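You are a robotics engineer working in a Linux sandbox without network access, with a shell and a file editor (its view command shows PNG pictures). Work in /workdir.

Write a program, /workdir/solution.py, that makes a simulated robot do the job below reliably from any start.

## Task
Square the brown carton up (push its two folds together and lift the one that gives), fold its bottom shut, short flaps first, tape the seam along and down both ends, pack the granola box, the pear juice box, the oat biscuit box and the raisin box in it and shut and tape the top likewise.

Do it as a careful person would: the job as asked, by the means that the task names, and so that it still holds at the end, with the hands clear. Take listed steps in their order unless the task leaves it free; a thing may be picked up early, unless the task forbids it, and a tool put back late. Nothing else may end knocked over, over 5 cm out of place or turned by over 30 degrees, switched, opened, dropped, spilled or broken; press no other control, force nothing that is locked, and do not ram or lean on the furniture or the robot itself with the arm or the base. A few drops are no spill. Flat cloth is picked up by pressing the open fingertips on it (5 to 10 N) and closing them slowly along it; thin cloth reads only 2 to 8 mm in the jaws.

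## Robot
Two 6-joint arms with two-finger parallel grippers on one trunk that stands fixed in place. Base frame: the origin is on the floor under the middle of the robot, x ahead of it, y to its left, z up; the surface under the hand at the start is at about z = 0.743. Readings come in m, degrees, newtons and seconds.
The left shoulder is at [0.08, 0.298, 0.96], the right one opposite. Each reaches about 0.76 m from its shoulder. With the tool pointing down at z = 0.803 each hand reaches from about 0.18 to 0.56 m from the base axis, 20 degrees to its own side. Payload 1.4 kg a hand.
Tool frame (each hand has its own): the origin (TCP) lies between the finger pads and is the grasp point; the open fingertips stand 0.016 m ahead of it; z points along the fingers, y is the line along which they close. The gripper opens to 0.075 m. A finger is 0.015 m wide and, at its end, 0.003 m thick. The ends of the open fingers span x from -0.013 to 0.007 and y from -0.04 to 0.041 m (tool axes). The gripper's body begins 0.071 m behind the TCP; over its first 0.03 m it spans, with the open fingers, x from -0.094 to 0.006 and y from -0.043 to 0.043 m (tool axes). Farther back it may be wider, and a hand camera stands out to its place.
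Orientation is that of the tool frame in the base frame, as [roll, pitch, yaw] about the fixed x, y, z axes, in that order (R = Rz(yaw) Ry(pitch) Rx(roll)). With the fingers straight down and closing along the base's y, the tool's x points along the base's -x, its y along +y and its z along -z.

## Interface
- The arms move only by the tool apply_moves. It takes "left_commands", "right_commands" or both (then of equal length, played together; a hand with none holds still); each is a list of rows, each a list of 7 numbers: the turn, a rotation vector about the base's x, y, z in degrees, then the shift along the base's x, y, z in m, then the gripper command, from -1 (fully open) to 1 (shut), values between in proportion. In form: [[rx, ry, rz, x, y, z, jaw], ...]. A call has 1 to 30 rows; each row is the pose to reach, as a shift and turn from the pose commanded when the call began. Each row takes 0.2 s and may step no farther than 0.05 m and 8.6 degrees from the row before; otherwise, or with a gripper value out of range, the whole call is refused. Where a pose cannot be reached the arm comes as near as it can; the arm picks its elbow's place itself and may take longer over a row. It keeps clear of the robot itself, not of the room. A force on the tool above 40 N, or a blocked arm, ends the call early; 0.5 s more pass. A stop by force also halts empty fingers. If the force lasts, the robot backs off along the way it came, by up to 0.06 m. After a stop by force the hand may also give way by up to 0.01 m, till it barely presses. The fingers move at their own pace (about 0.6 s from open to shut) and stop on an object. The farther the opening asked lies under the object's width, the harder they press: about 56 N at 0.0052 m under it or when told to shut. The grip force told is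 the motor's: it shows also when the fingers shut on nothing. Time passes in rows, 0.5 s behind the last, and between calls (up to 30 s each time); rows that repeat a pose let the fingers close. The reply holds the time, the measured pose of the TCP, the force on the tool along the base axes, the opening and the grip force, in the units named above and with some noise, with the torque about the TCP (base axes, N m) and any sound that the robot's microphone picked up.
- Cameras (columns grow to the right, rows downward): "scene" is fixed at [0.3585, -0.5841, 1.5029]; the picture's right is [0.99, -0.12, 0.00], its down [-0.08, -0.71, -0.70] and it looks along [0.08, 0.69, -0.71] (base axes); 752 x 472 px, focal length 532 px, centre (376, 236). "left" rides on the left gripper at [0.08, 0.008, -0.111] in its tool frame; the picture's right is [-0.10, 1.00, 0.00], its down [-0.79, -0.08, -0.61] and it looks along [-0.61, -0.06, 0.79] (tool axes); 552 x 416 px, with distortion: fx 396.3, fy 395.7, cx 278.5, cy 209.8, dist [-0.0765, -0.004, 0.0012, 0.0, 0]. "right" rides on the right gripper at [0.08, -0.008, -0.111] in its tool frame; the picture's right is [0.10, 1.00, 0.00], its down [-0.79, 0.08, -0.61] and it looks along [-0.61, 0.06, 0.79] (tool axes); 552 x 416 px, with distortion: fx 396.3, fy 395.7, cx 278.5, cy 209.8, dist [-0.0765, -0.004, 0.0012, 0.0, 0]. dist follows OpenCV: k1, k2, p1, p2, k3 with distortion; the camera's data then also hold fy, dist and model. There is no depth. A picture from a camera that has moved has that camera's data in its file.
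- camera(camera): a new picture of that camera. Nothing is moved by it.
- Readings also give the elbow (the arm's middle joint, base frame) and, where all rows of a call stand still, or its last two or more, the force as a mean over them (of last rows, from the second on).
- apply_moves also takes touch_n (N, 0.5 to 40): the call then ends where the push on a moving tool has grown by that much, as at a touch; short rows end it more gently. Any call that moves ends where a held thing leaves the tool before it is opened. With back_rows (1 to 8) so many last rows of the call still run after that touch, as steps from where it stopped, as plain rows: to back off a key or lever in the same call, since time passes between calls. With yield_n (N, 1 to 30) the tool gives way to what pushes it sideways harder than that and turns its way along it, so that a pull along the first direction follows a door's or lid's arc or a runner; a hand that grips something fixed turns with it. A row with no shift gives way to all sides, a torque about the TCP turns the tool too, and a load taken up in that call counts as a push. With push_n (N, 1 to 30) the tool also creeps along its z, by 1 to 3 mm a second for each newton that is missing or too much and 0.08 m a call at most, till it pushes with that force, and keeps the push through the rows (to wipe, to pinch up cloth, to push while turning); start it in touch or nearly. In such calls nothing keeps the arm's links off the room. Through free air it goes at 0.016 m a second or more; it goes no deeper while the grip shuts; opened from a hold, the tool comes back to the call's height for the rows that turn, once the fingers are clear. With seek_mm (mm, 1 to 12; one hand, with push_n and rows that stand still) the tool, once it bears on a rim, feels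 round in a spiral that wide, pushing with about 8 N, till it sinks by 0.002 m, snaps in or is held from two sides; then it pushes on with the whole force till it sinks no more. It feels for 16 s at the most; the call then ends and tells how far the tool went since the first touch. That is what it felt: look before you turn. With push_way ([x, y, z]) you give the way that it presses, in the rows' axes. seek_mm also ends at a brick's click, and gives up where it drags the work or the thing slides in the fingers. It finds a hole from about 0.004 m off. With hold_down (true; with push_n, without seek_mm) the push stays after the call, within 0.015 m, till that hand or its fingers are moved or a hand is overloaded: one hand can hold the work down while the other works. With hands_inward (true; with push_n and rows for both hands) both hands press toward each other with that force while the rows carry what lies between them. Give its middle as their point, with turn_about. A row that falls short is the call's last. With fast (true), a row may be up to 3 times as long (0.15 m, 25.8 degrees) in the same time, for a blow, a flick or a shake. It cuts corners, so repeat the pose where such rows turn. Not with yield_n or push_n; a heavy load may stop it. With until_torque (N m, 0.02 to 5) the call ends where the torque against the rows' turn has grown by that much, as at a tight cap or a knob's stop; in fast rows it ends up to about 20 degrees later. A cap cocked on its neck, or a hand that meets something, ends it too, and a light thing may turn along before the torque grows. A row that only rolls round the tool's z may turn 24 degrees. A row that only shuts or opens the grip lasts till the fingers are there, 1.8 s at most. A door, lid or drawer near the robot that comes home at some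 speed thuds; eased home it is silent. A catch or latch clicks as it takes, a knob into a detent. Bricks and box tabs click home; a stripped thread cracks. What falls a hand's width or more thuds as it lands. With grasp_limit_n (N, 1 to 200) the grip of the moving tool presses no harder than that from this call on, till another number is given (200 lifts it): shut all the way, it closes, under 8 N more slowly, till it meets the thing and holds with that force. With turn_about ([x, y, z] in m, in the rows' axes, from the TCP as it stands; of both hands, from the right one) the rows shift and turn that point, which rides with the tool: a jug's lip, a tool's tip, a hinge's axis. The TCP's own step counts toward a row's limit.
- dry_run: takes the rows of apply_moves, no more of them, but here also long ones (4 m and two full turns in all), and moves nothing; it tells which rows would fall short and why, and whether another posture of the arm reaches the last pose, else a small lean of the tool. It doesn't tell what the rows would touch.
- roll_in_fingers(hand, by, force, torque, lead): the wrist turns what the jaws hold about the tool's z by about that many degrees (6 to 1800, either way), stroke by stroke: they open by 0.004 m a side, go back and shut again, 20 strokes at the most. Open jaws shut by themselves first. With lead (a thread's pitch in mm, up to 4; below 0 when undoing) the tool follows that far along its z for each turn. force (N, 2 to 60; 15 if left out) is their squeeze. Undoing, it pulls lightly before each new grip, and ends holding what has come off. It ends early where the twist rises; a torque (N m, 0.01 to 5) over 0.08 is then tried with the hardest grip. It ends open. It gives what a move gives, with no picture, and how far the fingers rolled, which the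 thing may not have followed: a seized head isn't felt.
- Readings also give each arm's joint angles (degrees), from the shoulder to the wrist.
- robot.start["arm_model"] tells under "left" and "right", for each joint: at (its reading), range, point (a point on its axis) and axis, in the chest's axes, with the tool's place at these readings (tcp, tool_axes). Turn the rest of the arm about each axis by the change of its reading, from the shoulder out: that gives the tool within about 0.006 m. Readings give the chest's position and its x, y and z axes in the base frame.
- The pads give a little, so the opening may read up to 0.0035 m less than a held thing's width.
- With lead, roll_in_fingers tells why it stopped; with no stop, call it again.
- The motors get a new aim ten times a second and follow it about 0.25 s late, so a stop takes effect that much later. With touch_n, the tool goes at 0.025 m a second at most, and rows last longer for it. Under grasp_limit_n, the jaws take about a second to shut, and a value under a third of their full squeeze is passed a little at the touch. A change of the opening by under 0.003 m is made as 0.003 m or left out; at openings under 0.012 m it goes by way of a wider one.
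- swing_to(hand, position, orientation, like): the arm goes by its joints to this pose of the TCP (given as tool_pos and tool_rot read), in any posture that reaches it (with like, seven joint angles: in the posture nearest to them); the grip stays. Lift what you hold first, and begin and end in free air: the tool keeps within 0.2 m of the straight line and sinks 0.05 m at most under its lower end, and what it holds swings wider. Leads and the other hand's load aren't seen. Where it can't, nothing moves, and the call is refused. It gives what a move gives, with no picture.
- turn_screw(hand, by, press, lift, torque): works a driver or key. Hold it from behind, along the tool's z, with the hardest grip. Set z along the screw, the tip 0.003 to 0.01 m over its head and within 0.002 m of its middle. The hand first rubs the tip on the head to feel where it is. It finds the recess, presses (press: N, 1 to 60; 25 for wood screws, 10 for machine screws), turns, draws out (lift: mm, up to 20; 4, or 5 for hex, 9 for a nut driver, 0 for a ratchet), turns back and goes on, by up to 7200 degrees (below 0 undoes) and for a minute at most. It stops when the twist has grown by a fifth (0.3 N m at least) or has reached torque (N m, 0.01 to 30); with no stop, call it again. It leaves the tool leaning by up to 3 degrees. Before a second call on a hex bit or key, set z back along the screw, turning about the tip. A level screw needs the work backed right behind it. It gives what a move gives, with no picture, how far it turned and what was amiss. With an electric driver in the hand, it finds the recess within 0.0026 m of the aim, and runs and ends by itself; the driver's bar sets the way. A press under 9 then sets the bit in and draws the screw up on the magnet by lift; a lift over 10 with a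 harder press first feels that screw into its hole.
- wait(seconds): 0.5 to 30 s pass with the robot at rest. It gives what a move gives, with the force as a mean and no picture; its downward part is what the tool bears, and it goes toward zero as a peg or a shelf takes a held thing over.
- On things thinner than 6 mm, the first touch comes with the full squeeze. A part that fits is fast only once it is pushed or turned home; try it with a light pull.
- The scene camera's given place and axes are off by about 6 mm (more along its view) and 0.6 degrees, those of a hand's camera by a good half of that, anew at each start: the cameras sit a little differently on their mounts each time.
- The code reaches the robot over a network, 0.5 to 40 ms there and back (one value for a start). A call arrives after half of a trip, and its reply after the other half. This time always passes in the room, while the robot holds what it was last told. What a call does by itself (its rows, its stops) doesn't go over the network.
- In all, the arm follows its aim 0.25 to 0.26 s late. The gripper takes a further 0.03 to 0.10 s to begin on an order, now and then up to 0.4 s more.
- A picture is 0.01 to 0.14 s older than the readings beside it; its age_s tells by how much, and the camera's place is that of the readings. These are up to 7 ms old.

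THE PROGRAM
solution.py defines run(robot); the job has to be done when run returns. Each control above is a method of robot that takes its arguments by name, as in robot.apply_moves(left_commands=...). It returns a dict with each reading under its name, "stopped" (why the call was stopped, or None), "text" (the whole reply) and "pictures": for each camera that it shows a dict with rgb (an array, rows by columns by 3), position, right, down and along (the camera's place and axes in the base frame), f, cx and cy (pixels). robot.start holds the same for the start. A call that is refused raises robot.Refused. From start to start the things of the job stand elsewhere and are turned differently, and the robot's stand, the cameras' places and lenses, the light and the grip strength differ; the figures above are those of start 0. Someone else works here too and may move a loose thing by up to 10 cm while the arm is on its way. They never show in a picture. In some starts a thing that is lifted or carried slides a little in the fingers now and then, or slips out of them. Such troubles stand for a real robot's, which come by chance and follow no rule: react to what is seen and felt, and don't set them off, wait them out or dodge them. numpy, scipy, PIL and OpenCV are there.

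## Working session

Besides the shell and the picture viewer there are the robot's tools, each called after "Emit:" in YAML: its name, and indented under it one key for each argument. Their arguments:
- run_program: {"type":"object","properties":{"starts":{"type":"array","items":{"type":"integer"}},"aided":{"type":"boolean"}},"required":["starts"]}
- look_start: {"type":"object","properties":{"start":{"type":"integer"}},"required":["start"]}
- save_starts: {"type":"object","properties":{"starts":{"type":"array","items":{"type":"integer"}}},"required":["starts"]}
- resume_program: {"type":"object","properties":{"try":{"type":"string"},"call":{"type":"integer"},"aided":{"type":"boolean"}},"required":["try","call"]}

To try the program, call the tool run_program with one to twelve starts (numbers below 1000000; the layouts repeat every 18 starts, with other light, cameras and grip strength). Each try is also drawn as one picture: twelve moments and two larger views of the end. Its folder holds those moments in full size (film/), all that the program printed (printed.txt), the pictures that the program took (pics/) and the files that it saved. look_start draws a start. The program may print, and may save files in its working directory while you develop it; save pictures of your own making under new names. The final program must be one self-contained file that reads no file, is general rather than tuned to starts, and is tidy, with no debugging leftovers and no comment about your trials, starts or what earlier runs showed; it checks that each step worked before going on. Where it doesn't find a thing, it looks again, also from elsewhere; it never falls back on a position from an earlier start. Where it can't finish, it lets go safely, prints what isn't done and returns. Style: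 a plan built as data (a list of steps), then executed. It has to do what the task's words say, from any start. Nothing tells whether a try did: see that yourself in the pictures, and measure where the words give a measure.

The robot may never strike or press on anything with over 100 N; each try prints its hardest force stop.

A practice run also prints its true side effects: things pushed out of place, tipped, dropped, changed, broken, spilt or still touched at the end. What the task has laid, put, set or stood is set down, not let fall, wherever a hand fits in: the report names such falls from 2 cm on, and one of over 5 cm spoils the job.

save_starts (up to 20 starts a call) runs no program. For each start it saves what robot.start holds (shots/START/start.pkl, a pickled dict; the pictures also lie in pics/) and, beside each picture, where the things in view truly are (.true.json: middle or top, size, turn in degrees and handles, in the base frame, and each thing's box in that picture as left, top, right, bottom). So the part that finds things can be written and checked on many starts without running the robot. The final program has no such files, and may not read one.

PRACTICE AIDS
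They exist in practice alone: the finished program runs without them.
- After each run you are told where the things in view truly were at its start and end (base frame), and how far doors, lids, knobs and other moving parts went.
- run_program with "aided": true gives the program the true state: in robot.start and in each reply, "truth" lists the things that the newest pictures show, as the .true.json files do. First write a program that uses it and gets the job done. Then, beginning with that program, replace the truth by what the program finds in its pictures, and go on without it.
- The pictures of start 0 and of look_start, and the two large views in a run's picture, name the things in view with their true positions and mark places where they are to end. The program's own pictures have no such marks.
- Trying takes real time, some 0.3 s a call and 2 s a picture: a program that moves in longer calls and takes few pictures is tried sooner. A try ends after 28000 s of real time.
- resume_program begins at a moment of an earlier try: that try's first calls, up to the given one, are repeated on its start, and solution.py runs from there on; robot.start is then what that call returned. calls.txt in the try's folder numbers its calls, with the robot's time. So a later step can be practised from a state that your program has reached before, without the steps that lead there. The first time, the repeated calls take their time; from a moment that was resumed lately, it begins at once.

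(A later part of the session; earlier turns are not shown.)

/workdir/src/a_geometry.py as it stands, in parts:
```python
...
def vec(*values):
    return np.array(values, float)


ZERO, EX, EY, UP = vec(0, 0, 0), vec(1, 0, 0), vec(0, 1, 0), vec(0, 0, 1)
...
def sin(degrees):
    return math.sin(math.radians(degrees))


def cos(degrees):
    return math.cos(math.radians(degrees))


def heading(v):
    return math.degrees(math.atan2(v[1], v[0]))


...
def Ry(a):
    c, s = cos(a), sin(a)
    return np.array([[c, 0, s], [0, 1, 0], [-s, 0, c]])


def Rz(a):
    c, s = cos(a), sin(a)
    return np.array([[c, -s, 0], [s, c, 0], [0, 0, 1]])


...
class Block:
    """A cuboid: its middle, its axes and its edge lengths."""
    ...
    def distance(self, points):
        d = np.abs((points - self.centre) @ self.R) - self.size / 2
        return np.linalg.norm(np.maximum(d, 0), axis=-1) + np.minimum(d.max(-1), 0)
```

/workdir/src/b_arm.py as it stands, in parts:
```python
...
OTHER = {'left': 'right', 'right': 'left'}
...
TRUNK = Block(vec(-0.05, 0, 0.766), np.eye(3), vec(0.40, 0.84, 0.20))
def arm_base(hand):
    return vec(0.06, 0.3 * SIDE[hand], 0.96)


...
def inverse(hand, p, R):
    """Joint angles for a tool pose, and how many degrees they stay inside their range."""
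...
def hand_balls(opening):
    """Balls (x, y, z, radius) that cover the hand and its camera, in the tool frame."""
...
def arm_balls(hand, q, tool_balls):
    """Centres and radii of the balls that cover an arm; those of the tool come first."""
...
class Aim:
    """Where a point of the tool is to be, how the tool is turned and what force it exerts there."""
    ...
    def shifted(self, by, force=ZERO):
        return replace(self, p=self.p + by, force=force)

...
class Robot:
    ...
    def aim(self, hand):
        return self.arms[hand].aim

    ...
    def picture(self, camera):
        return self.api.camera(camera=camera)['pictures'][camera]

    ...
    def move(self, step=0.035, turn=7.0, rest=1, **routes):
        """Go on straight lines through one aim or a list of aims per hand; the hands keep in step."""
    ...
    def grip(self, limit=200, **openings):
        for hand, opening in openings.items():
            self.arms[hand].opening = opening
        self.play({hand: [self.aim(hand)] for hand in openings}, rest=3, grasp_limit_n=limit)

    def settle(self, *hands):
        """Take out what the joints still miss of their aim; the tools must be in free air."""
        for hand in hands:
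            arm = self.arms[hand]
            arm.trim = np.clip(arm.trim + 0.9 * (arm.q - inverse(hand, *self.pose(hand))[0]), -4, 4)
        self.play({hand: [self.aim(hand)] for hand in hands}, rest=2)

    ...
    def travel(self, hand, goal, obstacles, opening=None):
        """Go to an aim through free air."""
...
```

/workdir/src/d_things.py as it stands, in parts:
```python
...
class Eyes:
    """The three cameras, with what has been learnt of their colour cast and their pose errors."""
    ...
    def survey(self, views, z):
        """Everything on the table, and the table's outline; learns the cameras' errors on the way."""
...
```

View /workdir/v/a.png

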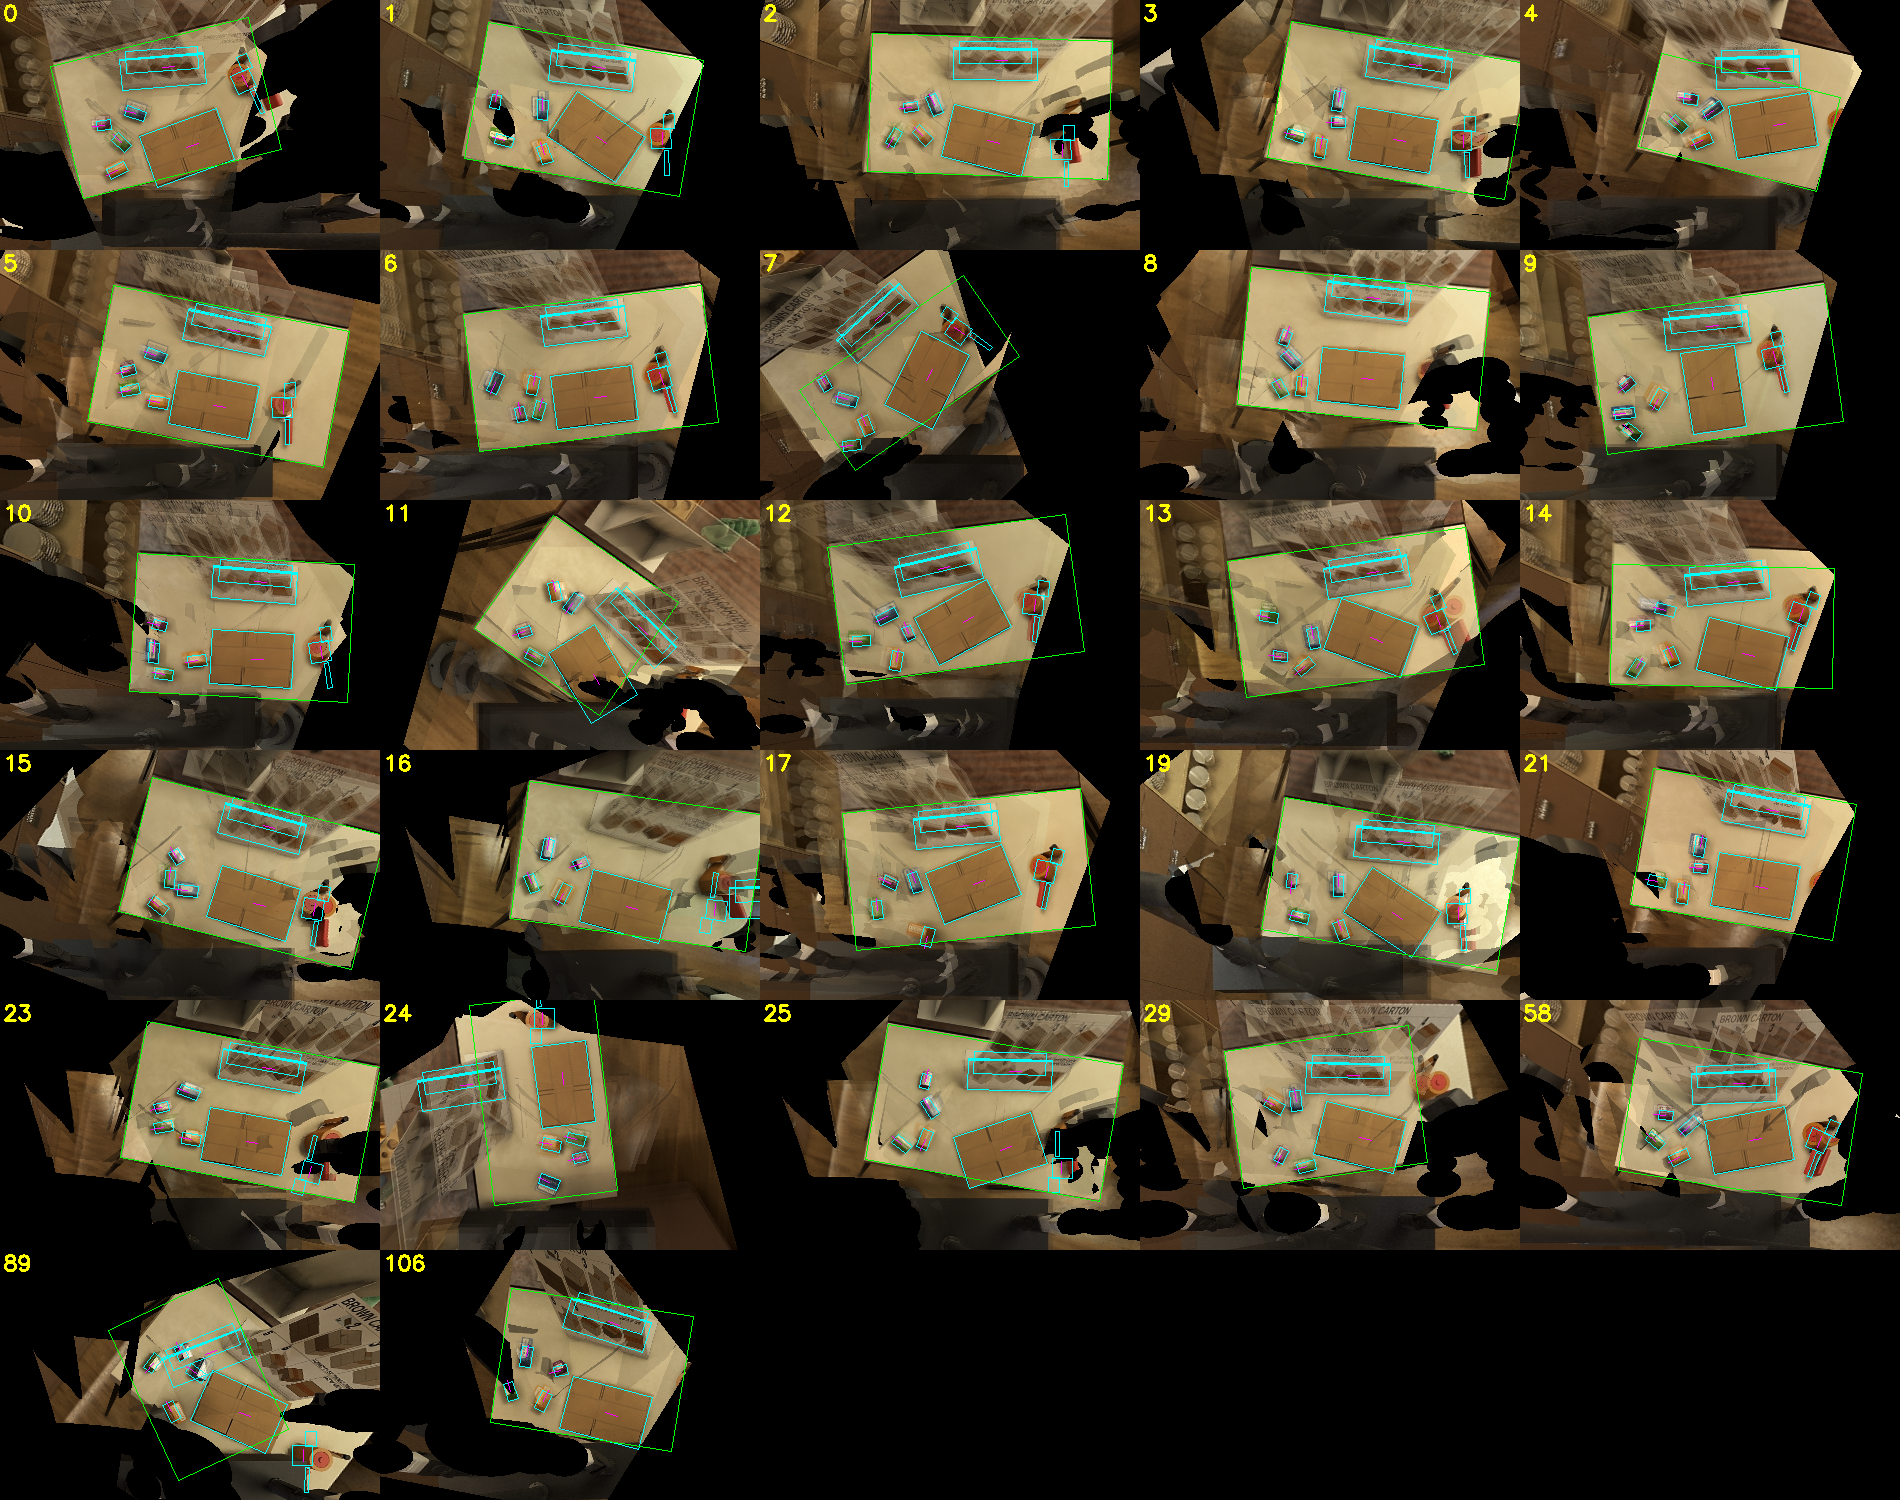

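```bash
cd /workdir
cat > /tmp/s.py <<'EOF'
exec(open('/workdir/dev/vt.py').read())
import itertools
def slant(az,el,roll): return Rz(az)@Ry(90+el)@Rz(roll)
RO=vec(0.141,-0.05,0); PG=vec(-0.06,-0.0185,-0.004); TG=Ry(float(sys.argv[1]))@Rz(180)
def gunR(m_az,phi):
    m=Rz(m_az)@EX; x=-cos(phi)*UP+sin(phi)*m; y=-sin(phi)*UP-cos(phi)*m
    return np.stack([x,y,np.cross(x,y)],1)
load=np.array([[*(TG.T@(vec(x,y,0)-PG)),r] for x,y,r in ((.012,.0075,.04),(.052,.0075,.04),(.032,.03,.04),(.125,-.04,.032),(-.135,-.0185,.02),(-.1,-.0185,.02),(-.04,-.0185,.02))])
TB=np.vstack([hand_balls(.022),load])
def foot(h): return Block(arm_base(h)-0.03*UP,np.eye(3),vec(.13,.13,.16))
def own(h,c,r,n): return min((TRUNK.distance(c)-r).min(),(foot(h).distance(c)-r)[:n+2].min(),(foot(OTHER[h]).distance(c)-r).min())
def ev(x,y,az,top):
    M=Rz(az)@EX; V=Rz(az-90)@EX; C=vec(x,y,top); B=[]; s=99
    for u,w,phi in ((-.135,-.06,25),(-.12,.0125,15),(0,.0125,0),(.06,.0125,-25),(.125,.0125,-48),(.135,-.06,-48)):
        a=Aim(C+M*u+UP*w,gunR(az,phi)@TG,ZERO,TG.T@(RO-PG)); q,sl=inverse('right',a.tcp,a.R); c,r=arm_balls('right',q,TB)
        s=min(s,sl/200+.01,own('right',c,r,len(TB))+.01); B.append((c,r))
    if s<0.01: return s,None
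    def best(cands,op,B):
        c0=np.vstack([b[0] for b in B]); r0=np.concatenate([b[1] for b in B]); o=(-1,None); hb=hand_balls(op)
        for k,a in cands:
            q,sl=inverse('left',a.tcp,a.R)
            if sl/200+.01<o[0]: continue
            c,r=arm_balls('left',q,hb); D=np.linalg.norm(c[:,None]-c0,axis=-1)-r0-r[:,None]; D[[0,1,5,6]]+=.02
            d=min(sl/200+.01,D.min(),own('left',c,r,len(hb))+.01,(c[:,2]-r).min()-.74)
            if d>o[0]: o=(d,k)
        return o
    d1=best([((el,),Aim(C+M*.09,slant(az-180,el,0))) for el in (45,55,65,75)],.075,B[:3])
    d2=best([((u,a,el,ro),Aim(C+M*u+V*.07,slant(a,el,ro))) for u in (-.08,-.02,.05) for a in (-125,-105,-85,-65) for el in (20,38,55) for ro in (-70,0,70)],0,B[2:])
    return min(s,d1[0],d2[0]),(d1[1],d2[1])
for az in (125,135,145,155,165):
    print('az',az)
    for x in (.38,.42,.46,.50):
        R=[min(ev(x,y,az,.93),ev(x,y,az,.845),key=lambda r:r[0]) for y in np.arange(-.2,.11,.05)]
        print('  x',x,' '.join('%4.0f'%(r[0]*1000) for r in R),max(R,key=lambda r:r[0])[1])
EOF
export OMP_NUM_THREADS=1; python3 /tmp/s.py 170 > /tmp/o0 & python3 /tmp/s.py 190 > /tmp/o1; wait; paste /tmp/o0 /tmp/o1 | expand -t 80
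```

```text
az 125                                                                          az 125
  x 0.38   20   20   19   -4  -16  -32  -59 ((55,), (0.05, -105, 20, -70))        x 0.38  -98  -53  -14  -11  -10  -18  -35 ((45,), (0.05, -85, 55, 0))
  x 0.42   36   29   11  -12  -24  -33  -52 ((45,), (0.05, -105, 20, -70))        x 0.42  -83  -42   -4  -12  -13  -15  -33 None
  x 0.46   37   23    7  -15  -26  -39  -21 ((45,), (0.05, -105, 20, 0))          x 0.46  -66  -28    7  -15  -13  -15    1 ((45,), (0.05, -85, 20, -70))
  x 0.5   22   19   -1  -12  -21  -37  -30 ((45,), (0.05, -85, 20, 0))            x 0.5  -47  -13   -1  -12  -16  -16  -34 ((45,), (0.05, -85, 20, -70))
az 135                                                                          az 135
  x 0.38   20   20   20   20   10  -21  -40 ((65,), (0.05, -105, 20, -70))        x 0.38 -164  -98  -52  -11   10   -9  -38 None
  x 0.42   27   27   27   27    3  -15  -30 ((45,), (0.05, -105, 20, -70))        x 0.42 -146  -87  -44   -5    3  -10  -14 ((45,), (0.05, -85, 20, -70))
  x 0.46   47   55   44   24   -2  -16  -29 ((45,), (0.05, -105, 20, 0))          x 0.46 -122  -73  -33    4   -2  -16  -16 None
  x 0.5   22   44   44   19   -4  -23  -30 ((45,), (0.05, -85, 20, -70))          x 0.5  -96  -56  -19   16   -4  -23  -11 ((45,), (0.05, -85, 20, -70))
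az 145                                                                          az 145
  x 0.38  -15   20   20   20   20   -8  -18 ((65,), (-0.08, -85, 20, -70))        x 0.38 -363 -169  -99  -52  -11   -8  -16 None
  x 0.42  -16   23   23   23   23   16  -18 ((55,), (-0.08, -85, 20, -70))        x 0.42 -308 -155  -91  -46   -6   16   -8 ((45,), (0.05, -65, 20, -70))
  x 0.46  -27   36   50   50   39   13  -11 ((45,), (-0.08, -85, 20, -70))        x 0.46 -226 -132  -79  -37    1   13  -11 ((45,), (0.05, -65, 20, -70))
  x 0.5 -125  -65  -26  -21  -21  -21  -24 None                                   x 0.5 -165 -107  -63  -25   11   10  -13 ((45,), (0.05, -85, 20, -70))
az 155                                                                          az 155
  x 0.38  -40  -25   20   20   20   20  -10 ((65,), (-0.08, -85, 20, -70))        x 0.38 -477 -417 -176 -102  -53  -12  -10 None
  x 0.42 -111  -27   23   24   24   24   -4 ((65,), (-0.08, -85, 20, -70))        x 0.42 -507 -345 -163  -95  -49   -9   -4 None
  x 0.46 -200 -111  -60  -35  -28  -38  -62 None                                  x 0.46 -582 -244 -140  -84  -41   -2   28 ((45,), (0.05, -65, 20, -70))
  x 0.5 -295 -217 -171 -148 -143 -152 -174 None                                   x 0.5 -280 -177 -114  -68  -29  -21  -29 None
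az 165                                                                          az 165
  x 0.38 -229  -93  -37   12   20   20  -21 ((65,), (-0.08, -85, 20, -70))        x 0.38 -435 -467 -470 -183 -105  -55  -14 None
  x 0.42 -322 -193 -107  -68  -60  -72 -101 None                                  x 0.42 -573 -539 -350 -167  -98  -51  -11 None
  x 0.46 -416 -297 -218 -182 -174 -186 -212 None                                  x 0.46 -668 -496 -243 -143  -86  -43  -62 None
  x 0.5 -514 -402 -331 -297 -289 -300 -325 None                                   x 0.5 -450 -280 -180 -117 -124 -145 -177 None
```

```bash
cd /workdir && sed -i 's/for az in (125,135,145,155,165)/for az in (95,110,120,130,140)/; s/np.arange(-.2,.11,.05)/np.arange(-.3,.01,.05)/; s/for x in (.38,.42,.46,.50)/for x in (.40,.44,.48)/' /tmp/s.py; export OMP_NUM_THREADS=1; python3 /tmp/s.py 168 > /tmp/o0 & python3 /tmp/s.py 155 > /tmp/o1; wait; paste /tmp/o0 /tmp/o1 | expand -t 80
```

```text
az 95                                                                           az 95
  x 0.4  -33  -37  -37  -42  -45  -64 -204 ((45,), (0.05, -85, 20, -70))          x 0.4  -38  -40  -46  -57 -199 -344 -489 ((45,), (0.05, -85, 20, -70))
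  x 0.44  -37  -41  -44  -43  -40  -79 -215 ((45,), (0.05, -85, 20, 0))           x 0.44  -38  -44  -56  -56 -196 -338 -483 ((45,), (0.05, -85, 20, -70))
  x 0.48  -72  -45  -43  -53  -54 -108 -241 ((45,), (0.05, -105, 20, 70))         x 0.48  -72  -45  -40  -73 -207 -346 -487 ((45,), (-0.08, -65, 20, 70))
az 110                                                                          az 110
  x 0.4   15   11   -0  -14  -24  -38  -39 ((45,), (0.05, -105, 20, 0))           x 0.4   15   11   -5  -21  -38  -69 -206 ((45,), (0.05, -105, 20, 0))
  x 0.44    2  -11  -17  -22  -26  -39  -38 ((45,), (0.05, -105, 20, 70))         x 0.44    2  -11  -17  -24  -35  -63 -199 ((45,), (0.05, -105, 20, 70))
  x 0.48  -14  -14  -25  -23  -38  -42  -29 ((45,), (0.05, -85, 20, -70))         x 0.48  -14  -14  -25  -34  -40  -72 -206 ((45,), (0.05, -85, 20, -70))
az 120                                                                          az 120
  x 0.4   30   30   30   15   -6  -20  -26 ((45,), (0.05, -105, 20, -70))         x 0.4   19   45   34   15   -6  -28  -33 ((45,), (0.05, -105, 20, -70))
  x 0.44   24   35   21    9  -10  -26  -32 ((45,), (0.05, -105, 20, 0))          x 0.44  -41   35   21    9  -12  -34  -21 ((45,), (0.05, -105, 20, 0))
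  x 0.48   24   18   10    2  -12  -26  -36 ((45,), (0.05, -85, 20, 0))           x 0.48 -109  -21   10    2  -18  -36  -39 ((45,), (0.05, -85, 20, -70))
az 130                                                                          az 130
  x 0.4  -22   24   24   24   24   15   -8 ((45,), (0.05, -105, 20, -70))         x 0.4 -122  -21   45   45   33   15  -11 ((45,), (0.05, -105, 20, -70))
  x 0.44  -21   30   44   44   30    8  -15 ((45,), (0.05, -105, 20, -70))        x 0.44 -190  -84  -17   46   30    8  -15 ((45,), (0.05, -105, 20, -70))
  x 0.48  -63   34   37   37   27    4  -15 ((45,), (0.05, -105, 20, 0))          x 0.48 -264 -165  -78  -21   27    1  -19 ((45,), (0.05, -85, 20, -70))
az 140                                                                          az 140
  x 0.4 -116  -31   19   23   23   23   23 ((65,), (0.05, -105, 20, -70))         x 0.4 -253 -150  -54   29   45   45   28 ((65,), (0.05, -105, 20, -70))
  x 0.44 -170  -39   20   36   36   36   19 ((45,), (0.05, -105, 20, -70))        x 0.44 -332 -233 -142  -65  -21   26   19 ((45,), (0.05, -85, 20, -70))
  x 0.48 -236 -121  -33   31   55   40   13 ((45,), (0.05, -85, 20, -70))         x 0.48 -414 -319 -234 -163 -109  -71  -62 None
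```

```bash
cd /workdir
cat > dev/g2.py <<'EOF'
def slant(az,el,roll): return Rz(az)@Ry(90+el)@Rz(roll)
def main(b):
    def where(n): b.picture('scene'); b.picture('left'); t=b.api.T[n]; print('   ',n,t['centre'],t['yaw'],t['tilt'],n in b.api.fresh); return t
    b.api.verbose=False
    for n,el,roll,F in (('oat biscuit box',50,0,3),('raisin box',35,0,5)):
        t=where(n); p=vec(*t['centre'][:2],t['foot_top_z'][1]); az=heading(p-arm_base('left')); a=Aim(p,slant(az,el,roll),point=vec(.003,0,.016))
        b.travel('left',a.shifted(UP*0.08),[],0); b.settle('left'); b.api.verbose=True
        b.move(left=a.shifted(UP*0.015),step=0.02); b.move(left=a.shifted(ZERO,-UP*F),step=0.004); where(n)
        d=Rz(az-40)@-EX; b.move(left=a.shifted(d*0.08,-UP*F+d*F*.4),step=0.01); where(n); b.api.verbose=False
        b.move(left=b.aim('left').shifted(UP*0.08))
    for n,lim in (('pear juice box',12),('granola box',30)):
        t=where(n); p=vec(*t['centre'][:2],t['foot_top_z'][0]+0.024); a=Aim(p,slant(t['yaw'],85,0),point=ZERO)
        b.travel('left',a.shifted(UP*0.08),[],0.075); b.settle('left'); where(n); b.api.verbose=True
        b.move(left=a,step=0.015); b.grip(lim,left=0); print(b.reply['left_grip_force']); b.move(left=a.shifted(UP*0.1)); where(n); b.move(left=a,step=0.012); b.grip(left=.075); b.api.verbose=False; b.move(left=a.shifted(UP*0.1)); where(n)
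EOF
python3 mk.py g2 8
```

```text
kinematics ok
```

```bash
cd /workdir && ls dev src && cat dev/g2.py
```

```text
dev:
base0.py
e1.py
e10.py
e11.py
e2.py
e3.py
e4.py
e5.py
e6.py
e7.py
e8.py
e9.py
f1.py
f2.py
f3.py
f4.py
f5.py
f6.py
fake.py
g1.py
g2.py
harness.py
maps.pkl
tools.py
vt.py

src:
a_geometry.py
b_arm.py
c_view.py
d_things.py
def slant(az,el,roll): return Rz(az)@Ry(90+el)@Rz(roll)
def main(b):
    def where(n): b.picture('scene'); b.picture('left'); t=b.api.T[n]; print('   ',n,t['centre'],t['yaw'],t['tilt'],n in b.api.fresh); return t
    b.api.verbose=False
    for n,el,roll,F in (('oat biscuit box',50,0,3),('raisin box',35,0,5)):
        t=where(n); p=vec(*t['centre'][:2],t['foot_top_z'][1]); az=heading(p-arm_base('left')); a=Aim(p,slant(az,el,roll),point=vec(.003,0,.016))
        b.travel('left',a.shifted(UP*0.08),[],0); b.settle('left'); b.api.verbose=True
        b.move(left=a.shifted(UP*0.015),step=0.02); b.move(left=a.shifted(ZERO,-UP*F),step=0.004); where(n)
        d=Rz(az-40)@-EX; b.move(left=a.shifted(d*0.08,-UP*F+d*F*.4),step=0.01); where(n); b.api.verbose=False
        b.move(left=b.aim('left').shifted(UP*0.08))
    for n,lim in (('pear juice box',12),('granola box',30)):
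        t=where(n); p=vec(*t['centre'][:2],t['foot_top_z'][0]+0.024); a=Aim(p,slant(t['yaw'],85,0),point=ZERO)
        b.travel('left',a.shifted(UP*0.08),[],0.075); b.settle('left'); where(n); b.api.verbose=True
        b.move(left=a,step=0.015); b.grip(lim,left=0); print(b.reply['left_grip_force']); b.move(left=a.shifted(UP*0.1)); where(n); b.move(left=a,step=0.012); b.grip(left=.075); b.api.verbose=False; b.move(left=a.shifted(UP*0.1)); where(n)
```

Emit:
run_program:
  starts: [8]
  aided: true

```text
start 8: the program ran to its end; ended at 59 s after 56 calls; force stops 0; side effects: bp granola broken; picture: runs/044_start8/film.png
truly, at the start (base frame, m): brown carton middle [0.52, -0.119, 0.739], turned -95.0 degrees; granola box middle [0.469, 0.092, 0.755], turned -4.0 degrees; brown carton inside top [0.475, -0.114, 0.825], turned -95.0 degrees; pear juice box middle [0.456, 0.198, 0.755], turned 29.0 degrees; oat biscuit box middle [0.599, 0.143, 0.752], turned -136.0 degrees; raisin box middle [0.708, 0.174, 0.749], turned 159.0 degrees; brown carton left bottom flap middle [0.433, -0.075, 0.745], turned to 0.0 degrees (shut 90.0, open 0.0); brown carton front bottom flap middle [0.426, -0.11, 0.739], turned to 0.0 degrees (shut 90.0, open 0.0); brown carton back bottom flap middle [0.41, -0.279, 0.748], turned to 0.0 degrees (shut 90.0, open 0.0); brown carton left wall middle [0.523, -0.084, 0.745], turned to 2.0 degrees (shut 90.0, open 0.0); brown carton right bottom flap middle [0.411, -0.314, 0.742], turned to -0.0 degrees (shut 90.0, open 0.0); brown carton back wall middle [0.504, -0.288, 0.748], turned to 178.0 degrees (shut 90.0, open 0.0); brown carton left top flap middle [0.613, -0.092, 0.745], turned to 0.0 degrees (shut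 90.0, open 0.0); brown carton front top flap middle [0.613, -0.127, 0.739], turned to 0.0 degrees (shut 90.0, open 0.0)
truly, at the end (base frame, m): brown carton middle [0.52, -0.119, 0.739], turned -95.0 degrees; granola box middle [0.468, 0.096, 0.755], turned -5.0 degrees; brown carton inside top [0.475, -0.114, 0.825], turned -95.0 degrees; pear juice box middle [0.413, 0.222, 0.755], turned 74.0 degrees; oat biscuit box middle [0.499, 0.282, 0.752], turned -122.0 degrees; raisin box middle [0.705, 0.177, 0.749], turned 159.0 degrees; brown carton left bottom flap middle [0.433, -0.075, 0.745], turned to 0.0 degrees (shut 90.0, open 0.0); brown carton left wall middle [0.523, -0.084, 0.745], turned to 2.0 degrees (shut 90.0, open 0.0); brown carton front bottom flap middle [0.426, -0.11, 0.739], turned to 0.0 degrees (shut 90.0, open 0.0); brown carton left top flap middle [0.613, -0.092, 0.745], turned to 0.0 degrees (shut 90.0, open 0.0); brown carton front top flap middle [0.613, -0.127, 0.739], turned to 0.0 degrees (shut 90.0, open 0.0); brown carton back bottom flap middle [0.41, -0.279, 0.748], turned to 0.0 degrees (shut 90.0, open 0.0); brown carton right bottom flap middle [0.411, -0.314, 0.742], turned to -0.0 degrees (shut 90.0, open 0.0); brown carton back wall middle [0.504, -0.288, 0.748], turned to 178.0 degrees (shut 90.0, open 0.0); brown carton back top flap middle [0.597, -0.296, 0.748], turned to 0.0 degrees (shut 90.0, open 0.0)
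truly, parts that move: brown carton left bottom flap turns from 90 (shut) to 0 (open) degrees: 0 at the start, 0 to 0 on the way, 0 at the end; brown carton front bottom flap turns from 90 (shut) to 0 (open) degrees: 0 at the start, 0 to 0 on the way, 0 at the end; brown carton back bottom flap turns from 90 (shut) to 0 (open) degrees: 0 at the start, 0 to 0 on the way, 0 at the end; brown carton left wall turns from 90 (shut) to 0 (open) degrees: 2 at the start, 2 to 2 on the way, 2 at the end; brown carton right bottom flap turns from 90 (shut) to 0 (open) degrees: -0 at the start, -0 to -0 on the way, -0 at the end; brown carton back wall turns from 90 (shut) to 0 (open) degrees: 178 at the start, 178 to 178 on the way, 178 at the end; brown carton left top flap turns from 90 (shut) to 0 (open) degrees: 0 at the start, 0 to 0 on the way, 0 at the end; brown carton front top flap turns from 90 (shut) to 0 (open) degrees: 0 at the start, 0 to 0 on the way, 0 at the end
```

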